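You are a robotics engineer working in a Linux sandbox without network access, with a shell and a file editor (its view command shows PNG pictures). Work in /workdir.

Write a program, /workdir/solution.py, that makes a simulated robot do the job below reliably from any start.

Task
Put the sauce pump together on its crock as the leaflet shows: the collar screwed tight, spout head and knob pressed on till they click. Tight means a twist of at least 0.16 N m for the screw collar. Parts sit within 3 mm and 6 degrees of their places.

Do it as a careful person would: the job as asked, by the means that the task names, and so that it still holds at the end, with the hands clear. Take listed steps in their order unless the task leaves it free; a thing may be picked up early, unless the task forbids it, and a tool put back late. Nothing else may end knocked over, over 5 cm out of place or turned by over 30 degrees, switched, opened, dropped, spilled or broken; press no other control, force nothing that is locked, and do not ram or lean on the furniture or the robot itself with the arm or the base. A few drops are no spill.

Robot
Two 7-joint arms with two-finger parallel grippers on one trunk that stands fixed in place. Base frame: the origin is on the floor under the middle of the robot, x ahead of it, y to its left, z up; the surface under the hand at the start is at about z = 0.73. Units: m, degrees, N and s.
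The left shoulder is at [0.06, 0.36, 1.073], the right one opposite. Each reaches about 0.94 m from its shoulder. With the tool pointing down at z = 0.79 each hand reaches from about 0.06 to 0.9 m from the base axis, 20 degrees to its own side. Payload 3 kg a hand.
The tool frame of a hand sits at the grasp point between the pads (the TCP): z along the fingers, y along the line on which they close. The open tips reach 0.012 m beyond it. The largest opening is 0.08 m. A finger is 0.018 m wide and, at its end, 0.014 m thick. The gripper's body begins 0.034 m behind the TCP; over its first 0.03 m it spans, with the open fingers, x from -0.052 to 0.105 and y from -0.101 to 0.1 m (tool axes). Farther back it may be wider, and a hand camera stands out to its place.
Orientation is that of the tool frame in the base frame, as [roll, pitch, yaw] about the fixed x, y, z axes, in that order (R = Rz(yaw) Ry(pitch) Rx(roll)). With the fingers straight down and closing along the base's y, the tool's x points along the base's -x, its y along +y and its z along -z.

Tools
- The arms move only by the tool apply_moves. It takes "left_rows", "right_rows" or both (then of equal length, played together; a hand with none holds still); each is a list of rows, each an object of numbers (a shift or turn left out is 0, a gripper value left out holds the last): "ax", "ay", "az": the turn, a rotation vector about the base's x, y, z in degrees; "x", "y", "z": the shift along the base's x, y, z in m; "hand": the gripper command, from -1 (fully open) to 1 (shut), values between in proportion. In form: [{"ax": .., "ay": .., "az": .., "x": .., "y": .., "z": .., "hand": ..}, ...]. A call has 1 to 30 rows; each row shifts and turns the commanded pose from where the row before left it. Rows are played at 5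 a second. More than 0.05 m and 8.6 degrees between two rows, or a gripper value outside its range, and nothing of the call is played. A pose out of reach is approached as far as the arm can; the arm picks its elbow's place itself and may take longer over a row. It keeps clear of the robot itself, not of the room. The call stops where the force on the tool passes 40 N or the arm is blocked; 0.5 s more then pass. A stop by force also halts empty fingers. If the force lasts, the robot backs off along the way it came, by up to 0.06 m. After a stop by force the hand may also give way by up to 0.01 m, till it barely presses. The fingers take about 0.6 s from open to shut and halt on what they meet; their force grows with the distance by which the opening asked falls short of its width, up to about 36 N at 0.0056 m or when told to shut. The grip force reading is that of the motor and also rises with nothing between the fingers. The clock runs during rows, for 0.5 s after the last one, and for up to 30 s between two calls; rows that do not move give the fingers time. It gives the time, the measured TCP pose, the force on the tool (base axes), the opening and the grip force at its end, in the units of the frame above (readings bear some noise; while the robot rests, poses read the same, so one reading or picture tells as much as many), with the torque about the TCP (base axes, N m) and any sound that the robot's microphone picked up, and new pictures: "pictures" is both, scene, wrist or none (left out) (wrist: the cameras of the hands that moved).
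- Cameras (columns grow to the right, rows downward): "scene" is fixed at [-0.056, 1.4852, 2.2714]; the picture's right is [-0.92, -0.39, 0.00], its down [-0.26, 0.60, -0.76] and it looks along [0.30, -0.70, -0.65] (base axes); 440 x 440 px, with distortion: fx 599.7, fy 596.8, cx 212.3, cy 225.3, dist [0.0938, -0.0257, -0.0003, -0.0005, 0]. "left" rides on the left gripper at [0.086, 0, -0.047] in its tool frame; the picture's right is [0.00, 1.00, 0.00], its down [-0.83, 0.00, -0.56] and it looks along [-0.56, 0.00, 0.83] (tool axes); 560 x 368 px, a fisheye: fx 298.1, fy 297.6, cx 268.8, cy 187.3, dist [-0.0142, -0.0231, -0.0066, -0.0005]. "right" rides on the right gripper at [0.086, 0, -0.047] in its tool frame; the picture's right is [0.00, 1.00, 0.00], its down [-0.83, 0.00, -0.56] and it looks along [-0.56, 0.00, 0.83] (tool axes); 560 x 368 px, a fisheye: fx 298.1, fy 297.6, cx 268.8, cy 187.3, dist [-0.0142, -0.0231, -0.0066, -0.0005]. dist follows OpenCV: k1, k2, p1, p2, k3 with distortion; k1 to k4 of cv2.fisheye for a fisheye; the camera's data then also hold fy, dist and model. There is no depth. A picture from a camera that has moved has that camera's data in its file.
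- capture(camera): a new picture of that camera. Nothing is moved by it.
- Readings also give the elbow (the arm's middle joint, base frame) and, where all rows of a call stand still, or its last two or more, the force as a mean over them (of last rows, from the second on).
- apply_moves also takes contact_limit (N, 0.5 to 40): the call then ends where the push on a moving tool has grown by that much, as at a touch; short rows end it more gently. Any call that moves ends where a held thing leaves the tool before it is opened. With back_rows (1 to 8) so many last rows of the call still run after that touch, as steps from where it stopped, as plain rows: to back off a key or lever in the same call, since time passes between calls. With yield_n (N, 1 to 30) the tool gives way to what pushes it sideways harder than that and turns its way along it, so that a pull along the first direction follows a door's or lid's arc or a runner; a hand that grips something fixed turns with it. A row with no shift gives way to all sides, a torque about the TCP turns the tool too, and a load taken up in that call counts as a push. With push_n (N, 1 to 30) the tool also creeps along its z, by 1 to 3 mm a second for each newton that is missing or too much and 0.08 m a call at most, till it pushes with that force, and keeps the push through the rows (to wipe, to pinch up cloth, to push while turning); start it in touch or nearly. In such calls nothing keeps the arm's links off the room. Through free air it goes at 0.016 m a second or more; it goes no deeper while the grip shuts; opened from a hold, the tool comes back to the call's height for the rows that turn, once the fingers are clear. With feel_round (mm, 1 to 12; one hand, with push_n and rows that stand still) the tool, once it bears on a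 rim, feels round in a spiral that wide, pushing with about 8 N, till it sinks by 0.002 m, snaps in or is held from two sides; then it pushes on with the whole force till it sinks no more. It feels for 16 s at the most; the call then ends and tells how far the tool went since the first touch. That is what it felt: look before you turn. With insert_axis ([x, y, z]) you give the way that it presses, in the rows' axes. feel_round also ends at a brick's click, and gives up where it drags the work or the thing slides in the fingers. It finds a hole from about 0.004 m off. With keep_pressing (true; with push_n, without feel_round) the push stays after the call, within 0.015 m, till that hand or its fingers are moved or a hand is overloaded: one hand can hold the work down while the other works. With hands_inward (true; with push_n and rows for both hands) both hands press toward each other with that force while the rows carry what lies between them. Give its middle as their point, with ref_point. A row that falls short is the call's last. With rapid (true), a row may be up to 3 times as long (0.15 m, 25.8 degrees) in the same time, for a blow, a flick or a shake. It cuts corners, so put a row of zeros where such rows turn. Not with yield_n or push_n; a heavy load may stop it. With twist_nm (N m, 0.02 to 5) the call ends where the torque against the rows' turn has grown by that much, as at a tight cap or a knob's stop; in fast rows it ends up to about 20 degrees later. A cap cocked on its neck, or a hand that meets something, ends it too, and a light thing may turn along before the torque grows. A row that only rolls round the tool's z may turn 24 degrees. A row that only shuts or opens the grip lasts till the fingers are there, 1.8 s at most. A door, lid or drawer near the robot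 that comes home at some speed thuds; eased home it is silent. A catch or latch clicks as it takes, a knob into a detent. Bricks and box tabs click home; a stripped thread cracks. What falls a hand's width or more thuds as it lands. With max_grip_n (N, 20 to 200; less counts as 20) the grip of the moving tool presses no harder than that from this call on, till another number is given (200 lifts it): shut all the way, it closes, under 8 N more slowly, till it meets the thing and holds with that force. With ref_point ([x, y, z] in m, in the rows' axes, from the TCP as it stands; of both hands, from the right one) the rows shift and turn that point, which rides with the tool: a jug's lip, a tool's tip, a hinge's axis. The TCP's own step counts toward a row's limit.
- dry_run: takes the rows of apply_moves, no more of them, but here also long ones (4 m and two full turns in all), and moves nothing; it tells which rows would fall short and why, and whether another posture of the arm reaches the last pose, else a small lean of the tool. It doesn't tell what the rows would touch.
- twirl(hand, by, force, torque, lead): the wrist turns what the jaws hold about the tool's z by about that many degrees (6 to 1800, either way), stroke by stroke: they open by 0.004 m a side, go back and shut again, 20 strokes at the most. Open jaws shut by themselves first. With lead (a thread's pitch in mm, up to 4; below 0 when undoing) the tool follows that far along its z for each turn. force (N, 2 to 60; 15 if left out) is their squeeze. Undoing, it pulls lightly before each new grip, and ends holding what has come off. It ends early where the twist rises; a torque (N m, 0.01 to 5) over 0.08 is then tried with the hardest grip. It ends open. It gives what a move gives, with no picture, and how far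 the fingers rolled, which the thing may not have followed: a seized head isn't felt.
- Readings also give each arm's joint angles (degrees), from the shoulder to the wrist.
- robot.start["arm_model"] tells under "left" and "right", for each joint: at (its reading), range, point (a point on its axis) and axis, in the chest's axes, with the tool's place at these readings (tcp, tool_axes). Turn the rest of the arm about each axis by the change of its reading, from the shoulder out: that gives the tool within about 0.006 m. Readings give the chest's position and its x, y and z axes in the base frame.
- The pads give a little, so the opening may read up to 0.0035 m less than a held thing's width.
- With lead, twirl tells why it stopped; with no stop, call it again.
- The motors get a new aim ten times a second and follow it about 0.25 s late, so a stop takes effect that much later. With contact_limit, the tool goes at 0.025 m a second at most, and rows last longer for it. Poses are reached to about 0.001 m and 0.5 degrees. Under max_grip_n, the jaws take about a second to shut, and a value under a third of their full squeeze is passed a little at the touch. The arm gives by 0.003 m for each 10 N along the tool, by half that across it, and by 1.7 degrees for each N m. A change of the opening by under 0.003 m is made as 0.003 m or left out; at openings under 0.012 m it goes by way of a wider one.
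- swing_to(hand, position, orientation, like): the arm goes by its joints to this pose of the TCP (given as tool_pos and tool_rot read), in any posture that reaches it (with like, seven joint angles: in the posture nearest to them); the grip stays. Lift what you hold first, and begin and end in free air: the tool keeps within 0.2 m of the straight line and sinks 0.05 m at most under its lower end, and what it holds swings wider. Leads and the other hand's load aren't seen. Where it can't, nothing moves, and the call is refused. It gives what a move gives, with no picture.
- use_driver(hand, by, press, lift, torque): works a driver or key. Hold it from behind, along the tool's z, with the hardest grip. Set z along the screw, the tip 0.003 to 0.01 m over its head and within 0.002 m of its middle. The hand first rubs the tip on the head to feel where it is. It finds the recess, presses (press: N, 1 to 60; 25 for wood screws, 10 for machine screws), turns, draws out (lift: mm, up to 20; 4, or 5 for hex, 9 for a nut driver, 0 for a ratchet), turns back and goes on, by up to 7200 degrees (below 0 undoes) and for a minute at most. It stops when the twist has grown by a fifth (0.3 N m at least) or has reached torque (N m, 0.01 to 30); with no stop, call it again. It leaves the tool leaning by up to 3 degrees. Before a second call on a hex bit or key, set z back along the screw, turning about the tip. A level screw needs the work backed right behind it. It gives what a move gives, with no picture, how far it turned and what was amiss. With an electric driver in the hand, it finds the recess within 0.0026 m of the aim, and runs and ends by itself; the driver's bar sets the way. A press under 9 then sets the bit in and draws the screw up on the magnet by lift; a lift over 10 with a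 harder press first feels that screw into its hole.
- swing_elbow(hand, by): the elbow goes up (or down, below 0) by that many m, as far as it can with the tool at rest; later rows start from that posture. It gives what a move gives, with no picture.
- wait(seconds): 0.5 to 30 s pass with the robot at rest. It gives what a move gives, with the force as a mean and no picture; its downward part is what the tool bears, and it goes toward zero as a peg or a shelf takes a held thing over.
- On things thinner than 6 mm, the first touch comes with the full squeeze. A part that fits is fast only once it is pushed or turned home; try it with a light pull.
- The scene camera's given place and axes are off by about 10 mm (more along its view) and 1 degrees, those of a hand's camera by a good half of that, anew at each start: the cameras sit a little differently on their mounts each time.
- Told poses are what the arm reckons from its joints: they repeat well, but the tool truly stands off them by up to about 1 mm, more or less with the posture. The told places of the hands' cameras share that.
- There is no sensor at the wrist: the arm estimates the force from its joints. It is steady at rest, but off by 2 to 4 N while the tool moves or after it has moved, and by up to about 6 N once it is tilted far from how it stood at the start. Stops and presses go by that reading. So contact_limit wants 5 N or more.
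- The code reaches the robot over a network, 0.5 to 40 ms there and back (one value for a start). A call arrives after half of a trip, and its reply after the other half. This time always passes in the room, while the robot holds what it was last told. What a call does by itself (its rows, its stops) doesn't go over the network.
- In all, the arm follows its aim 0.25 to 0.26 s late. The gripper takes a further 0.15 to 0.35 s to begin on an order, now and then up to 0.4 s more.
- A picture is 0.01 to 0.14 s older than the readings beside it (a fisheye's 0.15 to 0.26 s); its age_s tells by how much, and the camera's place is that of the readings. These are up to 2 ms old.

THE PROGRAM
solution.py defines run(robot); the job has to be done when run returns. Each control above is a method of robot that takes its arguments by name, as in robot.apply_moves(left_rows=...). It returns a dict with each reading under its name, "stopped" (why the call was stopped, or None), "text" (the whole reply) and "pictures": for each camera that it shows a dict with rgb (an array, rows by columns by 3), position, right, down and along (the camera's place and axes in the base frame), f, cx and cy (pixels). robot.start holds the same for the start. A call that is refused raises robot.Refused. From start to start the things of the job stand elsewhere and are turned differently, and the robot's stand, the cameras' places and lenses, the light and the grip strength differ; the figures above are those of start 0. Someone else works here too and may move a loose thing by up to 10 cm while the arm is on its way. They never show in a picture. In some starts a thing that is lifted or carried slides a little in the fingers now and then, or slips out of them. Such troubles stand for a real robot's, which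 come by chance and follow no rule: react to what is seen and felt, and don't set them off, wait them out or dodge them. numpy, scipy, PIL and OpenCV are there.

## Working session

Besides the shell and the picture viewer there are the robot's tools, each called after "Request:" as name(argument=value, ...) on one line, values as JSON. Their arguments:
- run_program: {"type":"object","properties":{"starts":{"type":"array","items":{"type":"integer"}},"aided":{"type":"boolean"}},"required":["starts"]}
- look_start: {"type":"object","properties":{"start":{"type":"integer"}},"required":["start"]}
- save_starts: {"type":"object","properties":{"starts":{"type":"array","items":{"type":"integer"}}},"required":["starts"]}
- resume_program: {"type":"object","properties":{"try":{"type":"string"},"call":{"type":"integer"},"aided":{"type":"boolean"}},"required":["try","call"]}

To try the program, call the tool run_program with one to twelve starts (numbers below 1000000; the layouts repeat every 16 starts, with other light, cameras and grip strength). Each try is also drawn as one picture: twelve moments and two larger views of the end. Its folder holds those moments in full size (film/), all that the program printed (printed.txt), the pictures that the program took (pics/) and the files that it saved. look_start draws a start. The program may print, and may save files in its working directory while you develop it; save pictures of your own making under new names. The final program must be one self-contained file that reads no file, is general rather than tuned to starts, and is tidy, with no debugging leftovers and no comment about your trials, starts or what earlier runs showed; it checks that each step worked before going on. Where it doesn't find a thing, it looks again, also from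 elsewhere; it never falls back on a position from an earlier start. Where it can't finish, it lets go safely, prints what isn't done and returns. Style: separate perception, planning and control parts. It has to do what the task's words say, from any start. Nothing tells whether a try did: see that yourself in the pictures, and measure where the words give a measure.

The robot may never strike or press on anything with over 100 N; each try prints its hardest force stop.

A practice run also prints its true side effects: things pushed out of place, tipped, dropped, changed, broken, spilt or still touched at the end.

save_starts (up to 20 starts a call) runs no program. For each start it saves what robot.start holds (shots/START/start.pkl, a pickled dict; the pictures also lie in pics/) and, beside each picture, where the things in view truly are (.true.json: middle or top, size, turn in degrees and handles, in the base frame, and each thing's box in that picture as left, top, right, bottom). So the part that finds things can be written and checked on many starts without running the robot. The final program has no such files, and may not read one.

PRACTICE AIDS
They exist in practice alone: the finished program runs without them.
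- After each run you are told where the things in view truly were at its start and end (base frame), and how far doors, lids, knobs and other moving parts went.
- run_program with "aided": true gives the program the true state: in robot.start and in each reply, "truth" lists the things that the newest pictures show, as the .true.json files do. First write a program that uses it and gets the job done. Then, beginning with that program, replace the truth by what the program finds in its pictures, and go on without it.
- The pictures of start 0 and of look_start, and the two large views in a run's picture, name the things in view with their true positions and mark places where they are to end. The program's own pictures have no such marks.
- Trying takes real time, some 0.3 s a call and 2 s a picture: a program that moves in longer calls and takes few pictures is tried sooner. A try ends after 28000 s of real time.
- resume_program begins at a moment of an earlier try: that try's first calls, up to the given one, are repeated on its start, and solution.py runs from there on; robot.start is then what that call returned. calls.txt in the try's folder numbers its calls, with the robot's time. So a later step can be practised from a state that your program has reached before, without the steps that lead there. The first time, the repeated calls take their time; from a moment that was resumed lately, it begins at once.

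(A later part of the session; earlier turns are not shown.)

```bash
cd /workdir; wc -l src/*; cat src/f_ctrl.py | sed -n 1,420p
```

```text
    42 src/a_head.py
   237 src/b_shapes.py
   284 src/c_perc.py
   378 src/d_find.py
   467 src/e_plan.py
   686 src/f_ctrl.py
    57 src/y_dev.py
  2151 total


# ======================================================================================
# Control
# ======================================================================================

class Setback(Exception):
    """Something went otherwise than planned, perhaps on the way to a pose."""

    def __init__(self, reason, pose=None):
        super().__init__(reason)
        self.pose = pose


class Moved(Setback):
    """A thing isn't where it was."""


def as_rows(steps):
    return [dict(zip(("x", "y", "z", "ax", "ay", "az"), map(float, step))) for step in steps]


def hand_command(opening):
    return 1 - 2 * min(opening, FULL_OPENING) / FULL_OPENING


class Arm:
    """One arm with its gripper and wrist camera."""
    STRAIGHT = [-20, -38, 0, 153, 0, 65, -20]

    def __init__(self, robot, side):
        self.robot, self.side, self.mount = robot, side, Mount()
        self.held = None    # the part between the fingers, in the tool frame
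        self.grip, self.held_width, self.held_looks = None, 0.0, None
        self.sounds = []
        self.read(robot.start)

    def read(self, reply):
        def get(name):
            return np.array(reply[f"{self.side}_{name}"])

        self.pos, self.rot = get("tool_pos"), Rotation.from_euler("xyz", get("tool_rot"), degrees=True).as_matrix()
        self.force, self.torque, self.opening = get("force"), get("ft_torque"), float(get("grip_width"))
        self.joints, self.reply = get("joint angles"), reply
        self.sounds += [line for line in reply.get("text", "").splitlines() if line.startswith("heard")]

    @property
    def pose(self):
        level, about = self.rot @ DOWN, yaw_for_roll(self.side, self.pos, self.joints[6])
        tilt = np.degrees(np.arctan2(-level[2, 0], level[2, 2]))
        return Pose(self.pos, about + wrap(heading(level[:, 1]) - 90 - about), tilt)

    @property
    def load(self):
        """Where the held part is, or None."""
        return self.held and Body(self.held.shape, self.pos + self.rot @ self.held.pos, self.rot @ self.held.rot)

    @property
    def twisted(self):
        """Whether the elbow has wandered aside, which narrows the reach."""
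        return abs(self.joints[2]) > 35

    @property
    def clicked(self):
        return any("snap" in line or "click" in line for line in self.sounds)

    def steps_through(self, poses):
        """The shifts and turns that lead from the present pose through the given ones."""
        return np.array([np.r_[b.pos - a.pos, Rotation.from_matrix(b.rot @ a.rot.T).as_rotvec(degrees=True)]
                         for a, b in zip([self] + poses, poses)])

    def reaches(self, poses):
        """Asks the robot whether the arm could go through at most thirty poses."""
        reply = self.robot.dry_run(**{f"{self.side}_rows": as_rows(self.steps_through(poses))})
        return "fall short" not in reply["text"]

    def play(self, rows, **options):
        """Plays rows; tells whether they all ran. Raises if the held part is lost on the way."""
        for start in range(0, len(rows), 30):
            self.read(self.robot.apply_moves(**{f"{self.side}_rows": rows[start:start + 30]}, **options))
            if self.held and (self.opening < self.held_width - 0.005 or "left the tool" in str(self.reply["stopped"])):
                trace("SLIP", self.load.pos, self.opening, self.held_width)  # DEV
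                name, self.held = self.held.shape.name, None
                raise Setback(f"the {name} slipped out of the fingers")
            if self.reply["stopped"]:
                return False
        return True

    def move(self, goal, step=0.04, via=(), opening=None, **options):
        """Goes to a pose, straight or by way of others; tells whether nothing stopped it."""
        corners = [self.pose, *via, goal]
        steps = self.steps_through([pose for a, b in zip(corners, corners[1:]) for pose in a.toward(b, step)])
        counts = 1 + (np.linalg.norm(steps[:, 3:], axis=1) / 8.5).astype(int)
        rows = as_rows(np.repeat(steps / counts[:, None], counts, axis=0))
        if opening is not None and not self.held:
            rows[0]["hand"] = hand_command(opening)
        return self.play(rows, **options)

    def go(self, goal, step=0.04, via=(), exact=True, **options):
        """Goes to a pose through what should be free air."""
        for attempt in range(3):
            if not self.move(goal, step, () if attempt else via, **options):
                raise Setback(f"the {self.side} arm was stopped: {self.reply['stopped']}", goal)
            if not exact or np.linalg.norm(self.pos - goal.pos) < 0.003 and abs(self.pose.yaw - goal.yaw) < 2:
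                return
        raise Setback(f"the {self.side} arm doesn't reach {goal.pos.round(3)}", goal)

    def straighten(self, goal):
        """Goes to a pose close by, into the posture with the elbow over the arm."""
        angles = Rotation.from_matrix(goal.rot).as_euler("xyz", degrees=True)
        trace("STRAIGHTEN", self.side, self.joints)  # DEV
        with contextlib.suppress(self.robot.Refused):
            self.read(self.robot.swing_to(hand=self.side, position=goal.pos.tolist(), orientation=angles.tolist(),
                                          like=self.STRAIGHT))
        trace("   to", self.joints, self.pos)  # DEV

    def rest(self, rows=2, **options):
        self.play([{"x": 0.0}] * rows, **options)

    def back_off(self, distance=0.06):
        self.move(self.pose.shifted(-distance * self.rot[:, 2]), step=0.01)

    def close_on(self, goal, width, depth, way=UP):
        """Slips the open fingers over a part, coming from one way, and closes them."""
        for distance in (depth + 0.006, 0.004):
            self.go(goal.shifted(distance * way), step=0.004, contact_limit=9)
        self.move(goal, step=0.004, contact_limit=9)
        self.shut(width)
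        trace("  grip", self.opening, (self.pos - goal.pos).round(4) * 1000, self.force)  # DEV

    def shut(self, width):
        """Closes the fingers on something that should be this wide."""
        self.play([{"hand": 1.0}])
        if abs(self.opening - width + 0.001) > 0.0035:
            raise Setback(f"the fingers closed to {self.opening:.4f} m instead of {width} m")

    def open(self, opening):
        self.held = None
        self.play([{"hand": hand_command(opening)}])

    def hold(self, body, grip):
        """Notes that the fingers have closed on a part, and how it looks there."""
        self.held, self.grip, self.held_width = in_tool(body, self.pos, self.rot), grip, self.opening
        self.held_looks = portrait(body, self.look())

    def look(self):
        """Takes a picture at rest, and again while the camera's exposure is coming down from a glare."""
        glare = 1.0
        for _ in range(4):
            self.rest(pictures="wrist")
            view = View(self.reply["pictures"][self.side], self.mount, self.pos, self.rot, self.opening, self.load)
            before, glare = glare, view.glare.mean()
            if not 0.15 < glare < before - 0.01:
                break
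        if before < 1: trace("  glare", _, round(before, 2), round(glare, 2))  # DEV
        note_view(self)  # DEV
        return view

    def snap(self, depth):
        """Presses down, at most so deep, till something clicks, then eases the push; tells whether it clicked."""
        rest, start, pressed = self.force, self.pos[2], 0.0
        while not self.clicked and pressed < 0.018 and start - self.pos[2] < depth:
            push = self.force - rest
            if push[2] > 30 or np.hypot(*push[:2]) > 12:
                break
            self.play([{"z": -0.001}])
            pressed += 0.001
        trace("  snap", self.sounds, round(pressed, 3), round(start - self.pos[2], 4), round(depth, 4), rest, self.force)  # DEV
        self.play([{"z": float(pressed - (start - self.pos[2])) / 4}] * 4)
        return self.clicked

    def bear_down(self, push, drawn_in):
        """Takes up a lasting push. The arm bows outward under a push, so it is drawn in by as much."""
        inward = unit((shoulder(self.side) - self.pos) * [1, 1, 0])
        self.play(as_rows(np.outer([0.5, 0.5, 0.0, 0.0, 0.0], drawn_in * inward)), push_n=push, keep_pressing=True)

    def stroke(self, free, most):
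        """Turns the gripped collar clockwise, pressing so that the lid doesn't turn along: briskly for the
        free angle, then feeling the twist. Gives the angle turned and whether the collar came tight."""
        press = {"push_n": 22, "keep_pressing": True}
        turned, twists, tight = 7.5 * int(np.clip(free, 0, most) / 7.5), [0.0], False
        self.bear_down(press["push_n"], 0.0018)
        self.play([{"az": -7.5}] * round(turned / 7.5), **press)
        yaws = [true_yaws()]  # DEV
        while turned + 6 <= most and not tight:
            angle = 3.0 if max(twists) > 0.22 else 6.0
            self.play([{"az": -angle}], **press)
            yaws.append(true_yaws())  # DEV
            turned += angle
            twists.append(self.torque[2])
            tight = sum(twists[-8:]) / 8 > 0.28 or sum(twists[-16:]) / 16 > 0.21
        trace("  stroke", round(free), turned, tight, self.pos[2], " ".join(f"{t * 100:.0f}" for t in twists[1:]))  # DEV
        trace("    yaws collar, lid, crock", *(" ".join(f"{a:.0f}" for a in row) + " |" for row in wrap(np.diff(yaws, axis=0).T)))  # DEV
        self.bear_down(1, -0.0018)
        return turned, tight


class Job:
    """Carries out the leaflet's steps, checking each, and starts a step anew after a setback."""
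    STATIONS = ((0.52, 0.24, 15, 10), (0.72, 0.14, 18, 0), (0.66, 0.26, -80, 0),    # x, y, wrist roll, tilt
                (0.76, 0.24, -140, 0), (0.52, 0.0, 38, 10), (0.66, 0.02, 102, 0))
    RETAKES = ((0.0, 0.0, 0, WORK_AREA), (-0.04, 0.04, -22, WORK_AREA), (-0.06, 0.14, -42, WIDE_AREA))
    PROBES = np.array([(0, 0), (0, 0), (1, 0), (-1, 0), (0, 1), (0, -1), (2, 0), (-2, 0)]) * 0.0013
    OVERHEAD = 1.0
    TRIES = 5

    def __init__(self, robot):
        self.arms = {side: Arm(robot, side) for side in SIDES}
        self.arm = self.arms["right"]
        self.scene = Scene()
        self.planner = Planner(self.scene)
        self.todo = list(STEPS)
        self.relayed, self.placed, self.snapped = set(), set(), set()
        self.room_made = False
        self.handled = None     # the part last touched, which may have fallen over
        self.offered = False    # whether the present step's part has been over the pump
        self.bore = None        # how strongly a part showed in the barrel before it was dropped in

    # ---- getting about

    def rise(self, least=0.0):
        pose = self.arm.pose
        height = max(self.planner.travel_height(pose, self.arm.held), least)
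        if pose.pos[2] < height - 0.003:
            self.arm.move(pose.at_height(min(pose.pos[2] + 0.02, height)), step=0.01)
            self.arm.move(pose.at_height(height))

    def travel(self, goal, opening=None, exact=True):
        """Brings the tool over a pose, clear of everything on the way."""
        self.rise()
        arm = self.arm
        goal = self.planner.over(goal, arm.held)
        arm.go(goal, via=self.planner.route(arm.side, arm.pose, goal, arm.held), exact=exact, opening=opening)

    def park(self):
        aside = Pose(np.array([0.38, 0.48 * SIDES[self.arm.side], 1.08]))
        self.rise(self.OVERHEAD - 0.02)
        self.travel(aside, FULL_OPENING, exact=False)
        if self.arm.twisted and not self.arm.held:
            self.arm.straighten(aside)

    def use(self, side):
        if side != self.arm.side or self.arm.twisted and not self.arm.held:
            self.park()
        self.arm = self.arms[side]
        return self.arm

    @property
    def holder(self):
        return next((arm for arm in self.arms.values() if arm.held), None)

    # ---- looking

    def look_at(self, point, azimuths, distance=CAMERA[0], tilts=(0, 15, -15), sides=None):
        sides = sides or sorted(SIDES, key=lambda side: side != self.arm.side)
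        way = self.planner.looking(point, azimuths, sides, distance, tilts)
        if way is None:
            raise Setback(f"no camera gets a view of {point.round(3)}")
        self.use(way[0])
        self.travel(way[1], FULL_OPENING)
        return self.arm.look()

    def overview(self, ahead, aside, swerve):
        """Pictures of the whole table from both cameras."""
        views = []
        for side in sorted(SIDES, key=lambda side: side == self.arm.side):
            self.use(side)
            for x, y, roll, tilt in self.STATIONS:
                station = np.array([x + ahead, SIDES[side] * (y + aside), self.OVERHEAD])
                self.travel(Pose(station, yaw_for_roll(side, station, roll + swerve), tilt), FULL_OPENING, exact=False)
                views.append(self.arm.look())
        return views

    def survey(self):
        """Finds the pump and the parts still to be fitted, looking again from other places if one is missing."""
        for *offsets, area in self.RETAKES:
            views, held = self.overview(*offsets), self.holder and self.holder.held.shape
            if self.offered and not held and self.scene.find_pump(views) > PRESENT:
                self.confirm(self.todo[0])
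            shapes = [step.shape for step in self.todo if step not in self.placed and step.shape is not held]
            complete = self.scene.take_stock(views, shapes, area, self.handled)
            for body in self.scene.bodies(): compare("survey", body)  # DEV
            if complete:
                self.offered = False
                return
        missing = [shape for shape in shapes if shape not in self.scene.loose] + [CROCK]
        raise Setback(f"the {missing[0].name} is nowhere to be seen")

    def check_loose(self, shape, views):
        """Measures a loose part in the newest picture, and in all of them if they agree."""
        before, others = self.scene.loose[shape], self.scene.bodies(without=shape)
        score, body = measure_resting(before, views[-1:], others)
        compare(f"rest {score:.2f}", body)  # DEV
        if score < PRESENT - 0.05:
            raise Moved(f"the {shape.name} isn't where it was")
        if len(views) > 1 and np.linalg.norm(body.pos - before.pos) < 0.004:
            body = measure_resting(body, views, others)[1]
            compare(f"  both", body)  # DEV
        self.scene.loose[shape] = body.shifted((before.pos - body.pos) * UP)
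        return self.scene.loose[shape]

    def check_pump(self, view):
        score = self.scene.measure_pump([view])
        compare(f"pump {score:.2f}", self.scene.pump[-1])  # DEV
        if score < PRESENT:
            raise Moved("the crock isn't where it was")

    def check_held(self, view, doubt=0.001):
        """Measures the held part and takes that over if its underside or its lean has changed beyond doubt."""
        arm = self.arm
        score, body = measure_held(arm.load, arm.held_looks, view)
        held = in_tool(body, arm.pos, arm.rot)
        slid, swung = held.pos - arm.held.pos, upright_tilt(held) - upright_tilt(arm.held)
        compare(f"  held {score:.2f} d {(slid * 1000).round(1)} swing {swung:.1f} nominal", arm.load)  # DEV
        if score > PRESENT - 0.05 and (abs(slid[0]) > doubt or abs(slid[2]) > 1.5 * doubt or abs(swung) > 1500 * doubt):
            arm.held = held
            compare("  ADOPTED", arm.load)  # DEV

    def read_label(self):
        """Looks at the crock's label from both sides and measures its heading; gives the pictures."""
        views = []
        for aside in (35, -35, 125, -125):
            views.append(self.look_at(self.scene.pump[0].pos, [self.scene.label + aside], 0.18))
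            self.check_pump(views[-1])
            label, clarity = find_label(self.scene.pump[0], views, self.scene.loose.values())
            trace("  label", label, round(clarity, 2), truth_label())  # DEV
            if len(views) > 1 and clarity > 0.4:
                self.scene.label = label
                return views
        raise Setback("the crock's label can't be made out")

    def peer(self, shape):
        """Looks straight down the barrel, from the same place each time; tells how strongly a part shows there."""
        barrel = self.scene.fitted(BARREL)
        sides = sorted(SIDES, key=lambda side: -SIDES[side] * barrel.pos[1])
        view = self.look_at(barrel.at(BARREL.height), range(0, 360, 45), 0.0, [18], sides)
        self.check_pump(view)
        trace("  bore", shape.name, round(float(bore_sign(shape, self.scene.fitted(BARREL), view)), 3))  # DEV
        return bore_sign(shape, self.scene.fitted(BARREL), view)

    def shows_on_pump(self, step):
        """Looks from up to three sides whether the step's part sits on the pump, and if so adds it to the scene."""
        height = TABLE + (step.touch if step.way == "screw" else step.seat)
        place = self.scene.fitted(step.guide).pos * [1, 1, 0] + height * UP
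        body = Body(step.shape, place, turn("z", self.scene.label))
        top, azimuth, views = body.at(step.shape.height), self.arm.pose.yaw + 180, []
        self.rise(top[2] + 0.04)
        for aside in (0, 120, -120):
            views.append(self.look_at(top, [azimuth + aside]))
            if self.scene.note_fitted(body, views, 0.003 + (step.touch - step.seat) * (step.way == "snap")):
                return True
        return False

    def confirm(self, step):
        """Tells whether the step's part has come to its place, and notes that."""
        if self.peer(step.shape) > self.bore + 0.07 if step.way == "drop" else self.shows_on_pump(step):
            self.placed.add(step)
            self.offered, self.handled = False, None
        return step in self.placed

    # ---- taking and putting down

    def bears_out(self, transfer):
        """Asks the robot whether the arm reaches along a transfer; a pose that it doesn't is shunned from now on."""
        arm, planner, body = self.use(transfer.side), self.planner, self.scene.loose[transfer.grip.shape]
        start, poses, held = planner.over(arm.pose), [], None
        for goal in (transfer.grasp, transfer.place):
            way = planner.route(arm.side, start, planner.over(goal, held), held)
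            poses += [start, *way[::1 + len(way) // 10], planner.over(goal, held), goal]
            if not arm.reaches(poses):
                trace("  UNREACHED", goal)  # DEV
                planner.shunned.append((arm.side, goal, np.inf))
                return False
            held = in_tool(body, goal.pos, goal.rot)
            start = planner.over(goal, held)
        return True

    def lower_around(self, grip, body, yaw, tilt):
        """Lowers the open fingers around a part and closes them."""
        grasp = grasp_pose(grip, body, yaw, tilt)
        self.arm.close_on(grasp, grip.width, headroom(body, grasp))

    def take(self, transfer):
        """Measures a part from two sides, grasps it and lifts it."""
        grip, shape, yaw, tilt = transfer.grip, transfer.grip.shape, transfer.grasp.yaw, transfer.grasp.tilt
        trace("TAKE", shape.name, transfer.side, round(yaw), tilt, round(transfer.cost), transfer.spot and transfer.spot.pos)  # DEV
        arm = self.use(transfer.side)
        views, body = [], self.scene.loose[shape]
        if shape is not BALL:    # it mirrors the table, so its outline shows only from close by
            views.append(self.look_at(body.middle, (yaw + 90, yaw - 90), 0.10, sides=[arm.side]))
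            body = self.check_loose(shape, views)
        grasp = grasp_pose(grip, body, yaw, tilt)
        self.travel(grasp, grip.width + GRASP_SLACK)
        arm.go(grasp.shifted((headroom(body, grasp) + 0.025) * UP), step=0.015)
        views.append(arm.look())
        body, self.handled = self.check_loose(shape, views), shape
        self.lower_around(grip, body, yaw, tilt)
        across = arm.rot[:, 1]
        del self.scene.loose[shape]
        arm.hold(body.shifted(across * np.dot(arm.pos - body.middle, across)), grip)
        self.rise()

    def put_down(self, spot, place):
        """Sets the held part down on a free spot of the table."""
        arm = self.arm
        self.travel(place)
        self.check_held(arm.look())
        pose = holding_pose(arm.held, spot.pos, place.yaw)
        arm.go(pose.shifted(0.025 * UP), step=0.02)
        arm.move(pose.shifted(-0.004 * UP), step=0.002, contact_limit=7)
        compare("  put down", arm.load)  # DEV
        self.scene.loose[spot.shape] = spot
        arm.open(arm.grip.width + GRASP_SLACK)
        self.rise()

    def hand_over(self):
        """Passes a part that was picked up fallen to the other hand, which takes it by its top."""
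        giver, taker = sorted(self.arms.values(), key=lambda arm: arm is not self.holder)
        grip = TOP_GRIPS.get(giver.held.shape, giver.grip)
        for _ in range(2):
```

```bash
cd /workdir; sed -n 420,690p src/f_ctrl.py
```

```text
        for _ in range(2):
            self.check_held(giver.look())
            poses = meeting(giver.side, giver.grip, giver.held)
            if poses is None:
                raise Setback(f"the other hand can't get at the {grip.shape.name}")
            self.travel(poses[0])
        goal, body, self.arm = poses[1].shifted(giver.pos - poses[0].pos), giver.load, taker
        trace("HANDOVER", poses, giver.joints); compare("  offered", body)  # DEV
        self.travel(goal.shifted(0.07 * body.axis), grip.width + GRASP_SLACK)
        try:
            taker.close_on(goal, grip.width, grip.shape.height - grip.tips, body.axis)
        except Setback:
            taker.open(grip.width + GRASP_SLACK)
            taker.back_off()
            raise
        taker.robot.capture(camera="scene"); trace("  taker", taker.joints)  # DEV
        giver.open(giver.opening + GRASP_SLACK)
        taker.hold(body, grip)
        giver.back_off()
        self.arm = giver

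    def set_aside(self):
        """Stands the held part on a free spot."""
        if abs(upright_tilt(self.use(self.holder.side).held)) > STEEPEST:
            self.hand_over()
        arm = self.use(self.holder.side)
        way = self.planner.setting_aside(arm.side, arm.grip, arm.held)
        if way is None:
            raise Setback(f"there is no free spot for the {arm.held.shape.name}")
        self.put_down(*way)

    def stand_up(self, step):
        """Picks up a part that has fallen over and stands it on the table again."""
        transfers = itertools.islice(self.planner.gatherings(step, self.arm.side), 12)
        transfer = next(filter(self.bears_out, transfers), None)
        if transfer is None:
            raise Setback(f"there is no clear way to pick up the {step.shape.name}")
        self.take(transfer)
        self.set_aside()

    def make_room(self):
        """Slides the empty crock a little by its wall, if the job can't well be done where it stands."""
        way = self.planner.making_room()
        if way:
            side, grasp, shift = way
            arm = self.use(side)
            self.travel(grasp, WALL_GRIP.width + GRASP_SLACK)
            self.check_pump(arm.look())
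            self.lower_around(WALL_GRIP, self.scene.pump[0], grasp.yaw, grasp.tilt)
            self.room_made = True
            arm.go(arm.pose.shifted(shift), step=0.003)
            self.scene.pump = [self.scene.pump[0].shifted(shift)]
            arm.open(WALL_GRIP.width + GRASP_SLACK)
            self.rise()
            self.check_pump(arm.look())
        self.room_made = True

    def bring_into_reach(self, step):
        """Moves a part over the table till it can well go onto the pump; gives the way to do that, or None."""
        if self.scene.loose[step.shape].fallen:
            self.stand_up(step)
        for _ in range(12):
            transfer = self.planner.transfer(step, self.arm.side, relay=step not in self.relayed)
            if transfer is None or not transfer.spot and (step is not self.todo[0] or self.bears_out(transfer)):
                return transfer
            if transfer.spot and self.bears_out(transfer):
                self.take(transfer)
                self.put_down(transfer.spot, transfer.place)
                self.relayed.add(step)
        return None

    def fetch(self, step):
        """Takes the step's part. Awkward parts are moved first, while the pump is still low."""
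        for later in self.todo[1:] if step is LAST_LOW_STEP else ():
            self.bring_into_reach(later)
        transfer = self.bring_into_reach(step)
        if transfer is None:
            raise Setback(f"there is no clear way to take the {step.shape.name}")
        self.take(transfer)

    # ---- fitting

    def over_pump(self, step, yaw, height, offset=(0.0, 0.0)):
        """The tool pose that holds the part over its guide, with its underside at this height."""
        place = self.scene.fitted(step.guide).pos * [1, 1, 0] + turn("z", yaw) @ [*offset, TABLE + height]
        return holding_pose(self.arm.held, place, yaw)

    def sight(self, doubt=0.001):
        view = self.arm.look()
        self.check_held(view, doubt)
        self.check_pump(view)

    def insert(self, step):
        """Lowers the held part into or onto the pump, probing round about if it catches on a rim, and lets go."""
        arm = self.use(self.holder.side)
        _, place = self.planner.fitting(arm.side, step, arm.held)
        if place is None:
            raise Setback(f"the {arm.side} arm can't bring the {step.shape.name} onto the pump")
        self.travel(place)
        self.offered = True
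        self.sight()
        for attempt, offset in enumerate(self.PROBES):
            arm.go(self.over_pump(step, place.yaw, step.entry + 0.012), step=0.01)
            self.sight(0.0 if attempt else 0.001)
            arm.sounds.clear()
            for height in (0.006, 0.002):
                arm.move(self.over_pump(step, place.yaw, step.entry + height, offset), step=0.003, contact_limit=8)
            depth = release_height(step, arm.held)
            goal = self.over_pump(step, place.yaw, depth - (0.0 if step.way == "drop" else 0.003), offset)
            trace("  aim", ((arm.pos - goal.pos) * 1000).round(1))  # DEV
            if arm.pos[2] - goal.pos[2] < 0.02 or arm.move(goal.shifted(0.012 * UP), step=0.004, contact_limit=8):
                arm.move(goal, step=0.002, contact_limit=8)
            height = arm.load.pos[2] - TABLE
            trace("  short", round((height - depth) * 1000, 1), arm.force, bool(arm.reply["stopped"]))  # DEV
            compare("  at", arm.load)  # DEV
            if height < depth + 0.003 and (step.way != "snap" or arm.snap(height - step.seat + 0.004)):
                self.snapped.add(step)
                arm.open(step.width + 0.010)
                return
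            arm.move(arm.pose.at_height(self.over_pump(step, place.yaw, step.entry + 0.012).pos[2]), step=0.01)
        raise Setback(f"the {step.shape.name} doesn't go onto the {step.guide.name}")

    def adjust(self, step, twist):
        """Grips the pump's top part, presses it home if it hasn't clicked yet, and turns it."""
        way = self.planner.turning(step, twist, self.arm.side)
        if way is None:
            raise Setback(f"no arm reaches the {step.shape.name} on the pump")
        side, grasp, twist = way
        trace("ADJUST", step.shape.name, side, grasp, twist)  # DEV
        arm = self.use(side)
        self.travel(grasp, step.width + GRASP_SLACK)
        self.check_pump(arm.look())
        body = self.scene.fitted(step.shape)
        self.lower_around(step, body, grasp.yaw, grasp.tilt)
        if step not in self.snapped:
            arm.sounds.clear()
            if not arm.snap(step.touch - step.seat + 0.004):
                raise Setback(f"the {step.shape.name} doesn't click")
            self.snapped.add(step)
        start = arm.pose
        for share in np.linspace(0, 1, 2 + int(abs(twist) / 45))[1:]:
            arm.move(grasp_pose(step, body, start.yaw + share * twist, start.tilt).at_height(start.pos[2]))
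        arm.open(step.width + 0.010)
        self.rise()

    def align_spout(self, step):
        """Sees to it that the step's part has clicked and that the spout points over the label."""
        for _ in range(5):
            views, head = self.read_label(), self.scene.fitted(HEAD)
            views.append(self.look_at(head.at(0.05), (self.scene.label + 60, self.scene.label - 60)))
            twist = wrap(self.scene.label - self.scene.measure_spout(views))
            compare(f"  twist {twist:.1f}", self.scene.fitted(HEAD))  # DEV
            if abs(twist) < 2.5 and step in self.snapped:
                return
            self.adjust(step, twist)
        raise Setback("the spout doesn't stay over the label")

    def screw(self, step):
        """Screws the collar down stroke by stroke, till it sits on its seat and feels tight."""
        side = self.planner.screwing()
        if side is None:
            raise Setback("no arm reaches the collar from above")
        arm, opening, grip_height, tight = self.use(side), step.width + GRASP_SLACK, None, False
        for _ in range(12):
            centre = self.scene.fitted(COLLAR).pos
            yaw = max(yaw_for_roll(side, centre, roll) for roll in (-150, 90))
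            self.travel(Pose(centre, arm.pose.yaw if tight else yaw), opening)
            collar = self.follow_collar()
            left = collar.pos[2] - TABLE - step.seat
            if tight and left < 0.0015:
                return
            self.travel(Pose(collar.pos, yaw), opening)
            palm_on_rod = Pose(collar.pos, yaw).at_height(TABLE + step.entry - PALM_BEHIND)
            arm.go(palm_on_rod.shifted(0.02 * UP), step=0.015)
            arm.go(palm_on_rod.shifted(0.008 * UP), step=0.004)
            if grip_height is None:
                arm.move(palm_on_rod.shifted(-0.004 * UP), step=0.001, contact_limit=6)
                grip_height = arm.pos[2] + 0.002
            arm.move(palm_on_rod.at_height(grip_height), step=0.002)
            arm.shut(step.width)
            turned, tight = arm.stroke(360 * (left - 0.0003) / THREAD_PITCH, 240)
            collar.pos[2] = max(collar.pos[2] - THREAD_PITCH * turned / 360, TABLE + step.seat)
            arm.open(opening)
        raise Setback("the collar doesn't come tight")

    def follow_collar(self):
        """Measures the pump anew. The collar's height is reckoned from its turns unless the picture says otherwise."""
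        view = self.arm.look()
        self.check_pump(view)
        collar, (height, score) = self.scene.fitted(COLLAR), self.scene.measure_height([view])
        compare(f"  collar {score:.2f} reckoned {(collar.pos[2] - TABLE - 0.112) * 1000:.1f} seen {(height - TABLE - 0.112) * 1000:.1f}", collar)  # DEV
        if score > PRESENT and abs(height - collar.pos[2]) > 0.0016:
            collar.pos[2] = height
        return collar

    # ---- the whole job

    def carry_out(self, step):
        if not self.room_made:
            self.make_room()
        if step not in self.placed:
            if not self.holder:
                if step.shape is HEAD:
                    self.read_label()
                if step.way == "drop":
                    self.bore = self.peer(step.shape)
                self.snapped.discard(step)
                self.fetch(step)
            self.insert(step)
            if not self.confirm(step):
                raise Setback(f"the {step.shape.name} doesn't show on the pump")
        if step.way == "screw":
            self.screw(step)
        elif step.way == "snap":
            self.align_spout(step)

    def recover(self, setback):
        """Gets clear and takes stock anew. A held part goes back onto the table unless only the scene changed."""
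        if getattr(setback, "pose", None):
            self.planner.shunned.append((self.arm.side, setback.pose, 40))
        if not self.arm.held:
            self.arm.open(self.arm.opening + 0.010)
        self.rise(self.OVERHEAD - 0.02)
        self.survey()
        if self.holder and not (isinstance(setback, Moved) and self.holder.grip is self.todo[0]):
            self.set_aside()

    def let_go(self):
        """Stands a held part on the table or, failing that, lowers it as it is till it touches."""
        if self.holder and self.attempt(self.set_aside) and self.holder:
            arm = self.use(self.holder.side)
            spot = next(self.planner.free_spots(arm.held.shape), None)
            if spot:
                self.travel(Pose(spot.pos, yaw_for_roll(arm.side, spot.pos, -30)), exact=False)
            arm.move(arm.pose.at_height(TABLE + 0.015), step=0.004, contact_limit=8)
        self.arm.open(self.arm.opening + 0.010)

    def attempt(self, action, *arguments):
        """Runs an action; gives what went wrong, if anything: a setback, a refusal or a picture beyond measuring."""
        try:
            action(*arguments)
        except (Setback, self.arm.robot.Refused, ValueError, cv2.error) as setback:
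            print("Setback:", setback)
            trace("SETBACK", setback, "" if isinstance(setback, Setback) else __import__("traceback").format_exc())  # DEV
            self.arm.robot.capture(camera="scene"); self.arm.robot.capture(camera=self.arm.side); show_truth()  # DEV
            return setback
        return None

    def run(self):
        """Does the steps in order and gets the hands clear; gives the steps that aren't done."""
        setback, setbacks = None, 0
        while self.todo and setbacks < self.TRIES:
            if setback or not self.scene.pump:
                setback = self.attempt(self.recover, setback)
            setback = setback or self.attempt(self.carry_out, self.todo[0])
            setbacks = setbacks + 1 if setback else 0
            if not setback:
                self.todo.pop(0)
        self.attempt(self.let_go)
        self.attempt(self.park)
        return self.todo


def run(robot):
    robot = recorded(robot)  # DEV
    left = Job(robot).run()
    print("Not done: " + ", ".join(step.shape.name for step in left) if left else "The pump is put together.")
```

```bash
cd /workdir; cat src/d_find.py
```

```text
WORK_AREA = ((0.42, 0.94), (-0.44, 0.44))
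WIDE_AREA = ((0.34, 1.00), (-0.56, 0.56))
CONE = Shape("cone", tubes=((0.017, 0.020, 0.015, 0.027), (0.053, 0.055, 0.0, 0.001)))
PRESENT, CERTAIN = 0.40, 0.47


def off_colour(body, views, others):
    """How far the body's tint and shade in the pictures are from its shape's."""
    (low, high), (tint, shade) = body.shape.tint, colouring(body, views, others)
    return max(low - tint, tint - high, 0.0), abs(shade - body.shape.shade)


def likeness(body, views, others=()):
    """How much the pictures look like this body at this pose: about 0.3 where it isn't, 0.7 where it is."""
    edges = (match(body, views, hiders=others)[0] + quality(body, views, others)) / 2
    return edges - 1.5 * off_colour(body, views, others)[0]


def columns(bodies):
    """Upright columns (x, y, radius, top) that stand on the table and together cover the bodies."""
    tops = {}
    for middle, radius, normal in itertools.chain.from_iterable(body.beads() for body in bodies):
        key = (round(middle[0], 3), round(middle[1], 3), radius)
        tops[key] = max(tops.get(key, 0.0), middle[2] + radius * np.hypot(*normal[:2]))
    return np.array([key + (top,) for key, top in tops.items()]).reshape(-1, 4)


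def gap(points, solids):
    """How far each point is from the nearest of the columns; below zero inside."""
    aside = np.hypot(points[:, :1] - solids[:, 0], points[:, 1:2] - solids[:, 1]) - solids[:, 2]
    above = points[:, 2:] - solids[:, 3]
    outside = np.hypot(np.maximum(aside, 0.0), np.maximum(above, 0.0))
    return (outside + np.minimum(np.maximum(aside, above), 0.0)).min(1, initial=1.0)


def bare_table(views, bodies, grid):
    """Tells for each point of a grid whether bare table shows there in a fair share of the pictures."""
    bare, seen = np.zeros((2,) + grid.shape[:2])
    for view in views:
        pixels = view.project(grid)
        visible = sample(view.usable * view.clear_of(bodies), pixels, cv2.INTER_NEAREST) > 0
        visible &= unit(view.eye - grid)[..., 2] > 0.45
        green = sample(view.green, pixels, cv2.INTER_NEAREST) > 0
        bare += visible & green
        seen += visible & (green | (sample(view.rgb, pixels).max(2) < 248))
    return bare >= np.maximum(1, 0.4 * seen)


def oddness(body, views, others):
    """What speaks against a standing find: a wrong colour, or no bare table round it."""
    bare = bare_table(views, others + [body], ring(body.pos, body.shape.radius + 0.012, UP)[None]).mean()
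    off_tint, off_shade = off_colour(body, views, others)
    return 1.5 * off_tint + max(off_shade - 0.3, 0.0) + max(0.4 - bare, 0.0)


def find_standing(shape, views, others, area):
    """The likeliest pose of a part that stands on bare table, with its likeness."""
    fields, solids, found = [view.field(others) for view in views], columns(others), [(0.0, None)]
    for _, body in scan(on_table(shape, UP), views, fields, area, round_only=True):
        if shape.spout:
            body = max((body.spun(a) for a in range(0, 360, 5)),
                       key=lambda spun: match(spun, views, fields, pixels_apart=6)[0])
        fit([resting(body)], views, (3, 2, 1.5), others)
        score = likeness(body, views, others)
        if shape is LID and measure_resting(Body(CONE, body.pos), views, others)[0] > score:
            continue
        if gap(body.middle[None], solids)[0] > 0.005:
            found.append((score - oddness(body, views, others), body))
    trace("cands", shape.name, [round(float(s), 2) for s, _ in sorted(found, key=lambda f: -f[0])[:3]])  # DEV
    return max(found, key=itemgetter(0))


def new_things(views, earlier, bodies):
    """Places with edges that are neither the bodies' nor in earlier pictures from the same stations."""
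    grid = table_grid(WIDE_AREA, 0.002) + 0.015 * UP
    gained, seen = np.zeros((2,) + grid.shape[:2])
    for view, old in itertools.product(views, earlier):
        if np.linalg.norm(view.told_eye - old.told_eye) < 0.01:
            now = view.field() * cv2.erode(view.clear_of(bodies), np.ones((13, 13)))[..., None]
            now, before = sample(now, view.project(grid)), old.field()
            before = cv2.dilate(np.linalg.norm(before[..., :2], axis=2) + 1 - before[..., 2], np.ones((5, 5)))
            gain = np.linalg.norm(now[..., :2], axis=2) - sample(before, old.project(grid)) - 0.2
            weight = unit(view.eye - grid)[..., 2] ** 2
            gained += weight * np.maximum(gain, 0.0)
            seen += weight * now[..., 2]
    news = ndimage.gaussian_filter(gained / (seen + 0.5), 7)
    peaks = (news == ndimage.maximum_filter(news, 41)) & (news > 0.01)
    trace("news", [(p[:2].round(2).tolist(), round(float(s), 3)) for s, p in sorted(zip(news[peaks], grid[peaks]), key=lambda x: -x[0])[:5]])  # DEV
    return list(grid[peaks][np.argsort(-news[peaks])[:4]])


def find_dropped(shape, views, others, places):
    """The likeliest pose of a part that has come to rest in any way near one of the places, with its likeness."""
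    reach, solids, found = 0.06 if shape.spout else 0.02 + shape.height / 3, columns(others), [(0.0, None)]
    for place in places:
        near = sorted(views, key=lambda view: -unit(place - view.eye) @ (view.axes[2] - UP))[:7]
        fields, area = [view.field(others) for view in near], [(x - reach, x + reach) for x in place[:2]]
        peaks = [scan(body, near, fields, area, tile=50)[0] for body in rest_poses(shape)]
        peaks = [(score, body) for score, body in peaks if gap(body.middle[None], solids)[0] > 0.005]
        for _, body in sorted(peaks, key=itemgetter(0), reverse=True)[:12]:
            spread = np.array([0.02, 0.02, 0.003, 0.1, 0.1, 0.3])
            fit([Unknown(body, spread, pivot=body.middle)], views, (4, 3, 2, 1.5), others)
            doubt = min(8 * abs(body.bottom - TABLE), 0.04) + max(off_colour(body, views, others)[1] - 0.6, 0.0)
            found.append((likeness(body, views, others) - doubt, body))
    trace("dropped", shape.name, [(round(float(s), 2), b.middle.round(3).tolist(), round(b.lean), round(b.heading)) for s, b in sorted(found[1:], key=lambda f: -f[0])[:40:4][:4]])  # DEV
    return max(found, key=itemgetter(0))


def best_shift(body, views, hiders, radius, cell=0.0015):
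    """The level shift within a radius that brings the body's edges best onto the pictures'."""
    steps = np.arange(-radius, radius + cell / 2, cell)
    shifts = np.array([[x, y, 0.0] for x in steps for y in steps])
    score = match(body, views, None, shifts, pixels_apart=5, hiders=hiders)
    return shifts[np.argmax(score - 0.03 * np.linalg.norm(shifts, axis=1) / radius)]


def measure_resting(body, views, others):
    """A closer measurement of a part on the table that is about where it was, with its likeness."""
    tries = [body.shifted(shift) for shift in (0.0, best_shift(body, views, others, 0.009))]
    for found in tries:
        fit([resting(found, 0.0005)], views, (4, 3, 2, 1.5), others)
    return max(((likeness(found, views, others), found) for found in tries), key=itemgetter(0))


def portrait(body, view):
    """The held part's edges just where this picture shows them, laid onto its surface."""
    view = view.unmasked()
    area = np.zeros_like(view.usable)
    cv2.fillConvexPoly(area, cv2.convexHull(np.round(view.project(body.surface())).astype(np.int32)), 1)
    grey = view.tone.mean(2)
    gx, gy = ((cv2.Scharr(grey, -1, *order) * 10).astype(np.int16) for order in ((1, 0), (0, 1)))
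    ridges = cv2.Canny(gx, gy, 400 * view.faint, 600 * view.faint, L2gradient=True) > 0
    rows, columns = np.nonzero(ridges & (cv2.dilate(area, np.ones((7, 7))) * view.usable > 0))
    rows, columns = (index[::1 + len(index) // 900] for index in (rows, columns))
    rays = view.rays(np.stack([columns, rows], 1).astype(float))
    steps = view.eye + np.arange(0.04, 0.23, 0.001)[:, None, None] * rays
    hits, near = body.contains(steps, 0.0006), (steps - view.tool_pos) @ view.tool_rot
    fingers = np.any([np.all((near > np.min(box, 1) - 0.0005) & (near < np.max(box, 1) + 0.0005), -1)
                      for box in finger_boxes(view.opening + 0.003)], 0)
    first = (hits | fingers).argmax(0), np.arange(len(rays))
    angle = np.arctan2(*view.directions[rows, columns].T[::-1]) / 2
    tangents = np.stack([-np.sin(angle), np.cos(angle)], 1) @ view.axes[:2]
    marks = body.local(steps[first][hits[first]]), (tangents @ body.rot)[hits[first]]
    points, normals, offsets, _ = edge_offsets(view, replace(body, shape=replace(body.shape, marks=marks)), 1, ())
    slopes = view.slopes(points, normals)
    points = points + slopes * (offsets / (slopes ** 2).sum(1))[:, None]
    return replace(body.shape, marks=(body.local(points), unit(np.cross(slopes, points - view.eye)) @ body.rot))


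def measure_held(body, looks, view):
    """Measures a part between the fingers, which may have slid or swung there, with the share of edges found."""
    view = view.unmasked()
    pads, edge_field = view.tool_pos + view.tool_rot @ PAD_MIDDLE, [view.field()]
    slides = np.array([[x, 0.0, z] for x in np.arange(-10, 11) for z in np.arange(-6, 21)]) / 1000
    tries = [(1.0, replace(body, shape=looks))]
    for swing in range(-30, 31, 2) if looks.tubes else [0]:
        swung = tries[0][1].turned(view.tool_rot @ turn("y", swing) @ view.tool_rot.T, pads)
        score = match(swung, [view], edge_field, slides @ view.tool_rot.T)
        score -= 5 * np.linalg.norm(slides, axis=1) + 0.003 * abs(swing)
        tries.append((score.max(), swung.shifted(view.tool_rot @ slides[score.argmax()])))
    results = []
    spread = [0.0005, 0.0002, 0.001, 0.002, 0.02, 0.03 if looks.spout else 1e-4]
    for _, found in sorted(tries, key=itemgetter(0), reverse=True)[:5]:
        found = found.shifted(0.0)
        fit([Unknown(found, np.array(spread), view.tool_rot, pads)], [view], (2, 1.5, 1.5))
        score = quality(found, [view])
        doubt = min(30 * np.linalg.norm(found.pos - body.pos), 0.08)
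        results.append((score - doubt, score, replace(found, shape=body.shape)))
    return max(results, key=itemgetter(0))[1:]


def find_label(crock, views, hiders, half_width=47.5):
    """The heading of the crock's dark label, and how clearly its side edges were seen."""
    angles = np.arange(0, 360, 0.5)
    normals = np.stack([np.cos(np.radians(angles)), np.sin(np.radians(angles)), 0 * angles], 1)
    heights = np.array([0.040, 0.044, 0.055, 0.072, 0.074, 0.026, 0.030, 0.084, 0.090])
    wall = crock.pos + (CROCK.radius + 0.0005) * normals + heights[:, None, None] * UP
    dark, steps, weights = np.zeros((3, len(angles)))
    for view in views:
        pixels = view.project(wall)
        seen = sample(view.usable, pixels, cv2.INTER_NEAREST) > 0
        for other in hiders:
            seen &= ~other.hides(view.eye, wall.reshape(-1, 3)).reshape(seen.shape)
        facing = (unit(view.eye - wall[2]) * normals).sum(1)
        weight = np.clip(facing - 0.15, 0.0, 0.3) / 0.3 * ndimage.minimum_filter1d(seen.all(0), 9, mode="wrap")
        light = sample(view.light, pixels)
        darkness = np.clip(light[5:].mean(0) - light[:5].mean(0), -0.2, 1.2)
        dark += weight * darkness
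        steps += weight * 8 * ndimage.gaussian_filter1d(darkness, 3, order=1, mode="wrap")
        weights += weight
    half = int(2 * half_width)
    cover = ndimage.uniform_filter1d((dark - 0.3 * weights) / (weights + 0.2), 2 * half + 1, mode="wrap")
    steps = steps / np.maximum(weights, 1.0)
    edges = np.roll(steps, half) - np.roll(steps, -half)
    near = np.abs(wrap(angles - angles[cover.argmax()])) < 15
    best = np.argmax(np.where(near, edges, -np.inf))
    return float(wrap(angles[best])), float(edges[best])


def bore_sign(shape, barrel, view):
    """How strongly a picture down the barrel shows the ball, as a light disc, or the spring,
    as a ring of glints that covers the barrel's dark floor."""
    circle = unit(ring(np.zeros(3), 0.04, UP))
    offsets = np.array([[x, y, 0.0] for x, y in itertools.product(np.linspace(-0.0025, 0.0025, 13), repeat=2)])

    def light(height, radius):
        return sample(view.light, view.project(barrel.at(height) + offsets[:, None] + radius * circle))

    if shape is BALL:
        middle = (light(0.004, 0.0148) - light(0.004, 0.0128)).mean(1).argmax()
        return (light(0.012, 0.006) - light(0.012, 0.009))[middle].mean()
    glints = np.clip(light(0.084, 0.0115) - np.maximum(light(0.084, 0.0101), light(0.084, 0.0129)), 0.0, 0.3)
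    floor = np.median(light(0.004, 0.016) - light(0.004, 0.012), 1)
    return 2 * glints.mean(1).max() - 0.25 * floor.max()


class Clutter:
    """Where the table isn't bare, apart from the pump's parts. Such things are taken to be low at
    their edges and to rise inward, like the leaflets."""
    AREA, CELL, EDGE_HEIGHT = ((0.30, 1.16), (-0.62, 0.62)), 0.004, 0.035

    def __init__(self, views, bodies):
        grid = table_grid(self.AREA, self.CELL)
        free = np.all([bare_table(views, bodies, grid + lift * UP) for lift in (0.0, 0.025)], 0)
        free = ndimage.binary_opening(free, iterations=2)
        free |= (gap(grid.reshape(-1, 3), columns(bodies)) < 0.016).reshape(free.shape)
        free |= ~ndimage.binary_opening(~free)
        self.room = ndimage.distance_transform_edt(free) * self.CELL
        free |= (np.cumsum(free, 0) == 0) & free.any(0)
        self.edge = (ndimage.distance_transform_edt(free) - ndimage.distance_transform_edt(~free)) * self.CELL

    def lookup(self, values, points):
        cells = (points[:, :2] - [low for low, _ in self.AREA]) / self.CELL
        return ndimage.map_coordinates(values, cells.T, order=1, mode="nearest")

    def room_at(self, points):
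        """How far the bare table reaches round each point."""
        return self.lookup(self.room, points)

    def nearness(self, points):
        """How far the low points keep from the things, and how deep any point may lie in them."""
        edge, height = self.lookup(self.edge, points), points[:, 2] - TABLE
        depth = np.minimum(self.EDGE_HEIGHT - 1.5 * edge, 0.28) - height
        return edge[height < self.EDGE_HEIGHT].min(initial=1.0), depth[edge < 0].max(initial=0.0)


class Scene:
    """What is known of the table: the pump so far (crock first), the loose parts and the clutter."""

    def __init__(self):
        self.pump, self.loose, self.clutter = [], {}, None
        self.label = 0.0
        self.first_views = []   # the first pictures that showed all parts; the cameras are calibrated by them
        self.changes = []       # places where later pictures showed something that those don't

    def bodies(self, without=None):
        return [body for body in self.pump + list(self.loose.values()) if body.shape is not without]

    def fitted(self, shape):
        return next(body for body in self.pump if body.shape is shape)

    def whole_pump(self):
        """The round parts of the pump so far as one body."""
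        crock = self.pump[0]
        tubes = [(inner, outer, bottom + body.pos[2] - crock.pos[2], top + body.pos[2] - crock.pos[2])
                 for body in self.pump for inner, outer, bottom, top in body.shape.tubes]
        return Body(Shape("pump", tubes=tuple(tubes), tint=(-1.0, 1.0)), crock.pos)

    def calibrate(self, views, bodies, reaches):
        fit([resting(body) for body in bodies], views, reaches, calibrate=True)

    def first_calibration(self, views):
        """Finds the two most distinct parts with the cameras as told, and corrects the mounts by them."""
        mounts, landmarks = {id(view.mount): view.mount for view in views}.values(), []
        for mount in mounts:
            mount.error, mount.spread = Mount().error, Mount().spread
        for view in views:
            view.update()
        for shape in (CROCK, COLLAR):
            fields = [view.field(landmarks) for view in views]
            landmarks.append(scan(Body(shape, TABLE * UP), views, fields, WORK_AREA, slack=0.009)[0][1])
        self.calibrate(views, landmarks, (12, 10, 8, 6, 4, 3, 2))
        self.pump = landmarks[:1]
        for mount in mounts:
            mount.spread = np.array([0.001] * 3 + [0.004] * 3)
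            learn_table_hue(mount, views)
        for view in views:
            view.update()

    def take_stock(self, views, shapes, area, handled=None):
        """Finds the pump and the given loose parts anew in pictures of the whole table; tells if it found all."""
        self.loose, doubtful = {}, {}
        if not self.first_views:
            self.first_calibration(views)
        pump_found = self.find_pump(views) > PRESENT
        for shape in (shape for shape in SHAPES if shape in shapes):
            score, body = find_standing(shape, views, self.bodies(), area)
            if self.first_views and (score < CERTAIN or shape is handled):
                doubtful[shape] = score, body
            elif score > PRESENT:
                self.loose[shape] = body
                if not self.first_views:
                    self.calibrate(views, self.bodies(), (4, 3, 2, 1.5))
        for shape, (score, body) in doubtful.items():
            self.changes = new_things(views, self.first_views, self.bodies()) or self.changes
            places = self.changes + ([body.middle] if score > PRESENT else [])
            dropped = find_dropped(shape, views, self.bodies(), places)
            score, body = dropped if dropped[0] > score + 0.02 else (score, body)
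            if score > PRESENT:
                self.loose[shape] = body
        self.clutter = Clutter(views, self.bodies())
        self.label = find_label(self.pump[0], views, self.loose.values())[0]
        complete = pump_found and len(self.loose) == len(shapes)
        if complete and not self.first_views:
            self.first_views = views
        return complete

    def find_pump(self, views):
        """Searches the work area for the pump and measures it; tells its likeness."""
        whole = self.whole_pump()
        _, found = scan(whole, views, [view.field() for view in views], WORK_AREA)[0]
        self.pump = [body.shifted(found.pos - whole.pos) for body in self.pump]
        return self.measure_pump(views)

    def measure_pump(self, views):
        """Measures the pump, which is about where it was, each part from the one below; tells its likeness."""
        hiders, whole = list(self.loose.values()), self.whole_pump()
        whole = whole.shifted(best_shift(whole, views, hiders, 0.009))
        fit([resting(whole, 0.0005)], views, (4, 3), hiders)
        score = likeness(whole, views, hiders)
        if score > PRESENT:
            self.pump = [body.shifted((whole.pos - body.pos) * [1, 1, 0]) for body in self.pump]
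            for i, body in enumerate(self.pump):
                shift = self.off_centre(body, views, hiders + self.pump[:i] + self.pump[i + 1:])
                self.pump[i:] = [upper.shifted(shift) for upper in self.pump[i:]]
        return score

    @staticmethod
    def off_centre(body, views, hiders):
        """How far a part of the pump sits off the middle, within its play; also measures a spout's heading."""
        found = body.shifted(best_shift(body, views, hiders, body.shape.play, body.shape.play / 3))
        spread = [0.0005, 0.0005, 0.0002, 1e-4, 1e-4, 0.1 if body.shape.spout else 1e-4]
        fit([Unknown(found, np.array(spread))], views, (3, 2, 1.5) if body.shape.spout else (1.5, 1.5), hiders)
        shift, body.rot = (found.pos - body.pos) * [1, 1, 0], found.rot
        return unit(shift) * min(np.linalg.norm(shift), body.shape.play)

    def measure_height(self, views):
        """Measures how high the pump's newest part sits, taking it to be centred; also tells its likeness."""
        body, others = self.pump[-1], self.bodies(without=self.pump[-1].shape)
        lifts = np.arange(-0.012, 0.0121, 0.0005)[:, None] * UP
        score = match(body, views, None, lifts, hiders=others) - 5 * np.abs(lifts[:, 2])
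        found = body.shifted(lifts[score.argmax()])
        fit([Unknown(found, np.array([0.0005, 0.0005, 0.003, 1e-4, 1e-4, 1e-4]))], views, (2, 1.5), others)
        return found.pos[2], likeness(found, views, others)

    def measure_spout(self, views):
        """Measures the heading of the spout on the pump."""
        head, others, fields = self.fitted(HEAD), self.bodies(without=HEAD), [view.field() for view in views]
        found = max((head.spun(degrees) for degrees in range(0, 360, 3)),
                    key=lambda spun: match(spun, views, fields, pixels_apart=5, hiders=others)[0])
        fit([Unknown(found, np.array([0.0005, 0.0005, 0.0005, 1e-4, 1e-4, 0.1]))], views, (3, 2, 1.5), others)
        head.rot = found.rot
        return head.heading

    def note_fitted(self, body, views, leeway):
        """Adds a part to the pump if the pictures show it there, at about its height; tells whether they do."""
        before, self.pump = self.pump, self.pump + [body]
        if self.measure_pump(views) > PRESENT:
            if body.shape.spout:
                self.measure_spout(views)
            height, score = self.measure_height(views)
            compare(f"  seated {score:.2f} dz {(height - body.pos[2]) * 1000:.1f}", self.pump[-1])  # DEV
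            if score > CERTAIN and abs(height - body.pos[2]) < leeway:
                return True
        self.pump = before
        return False
```

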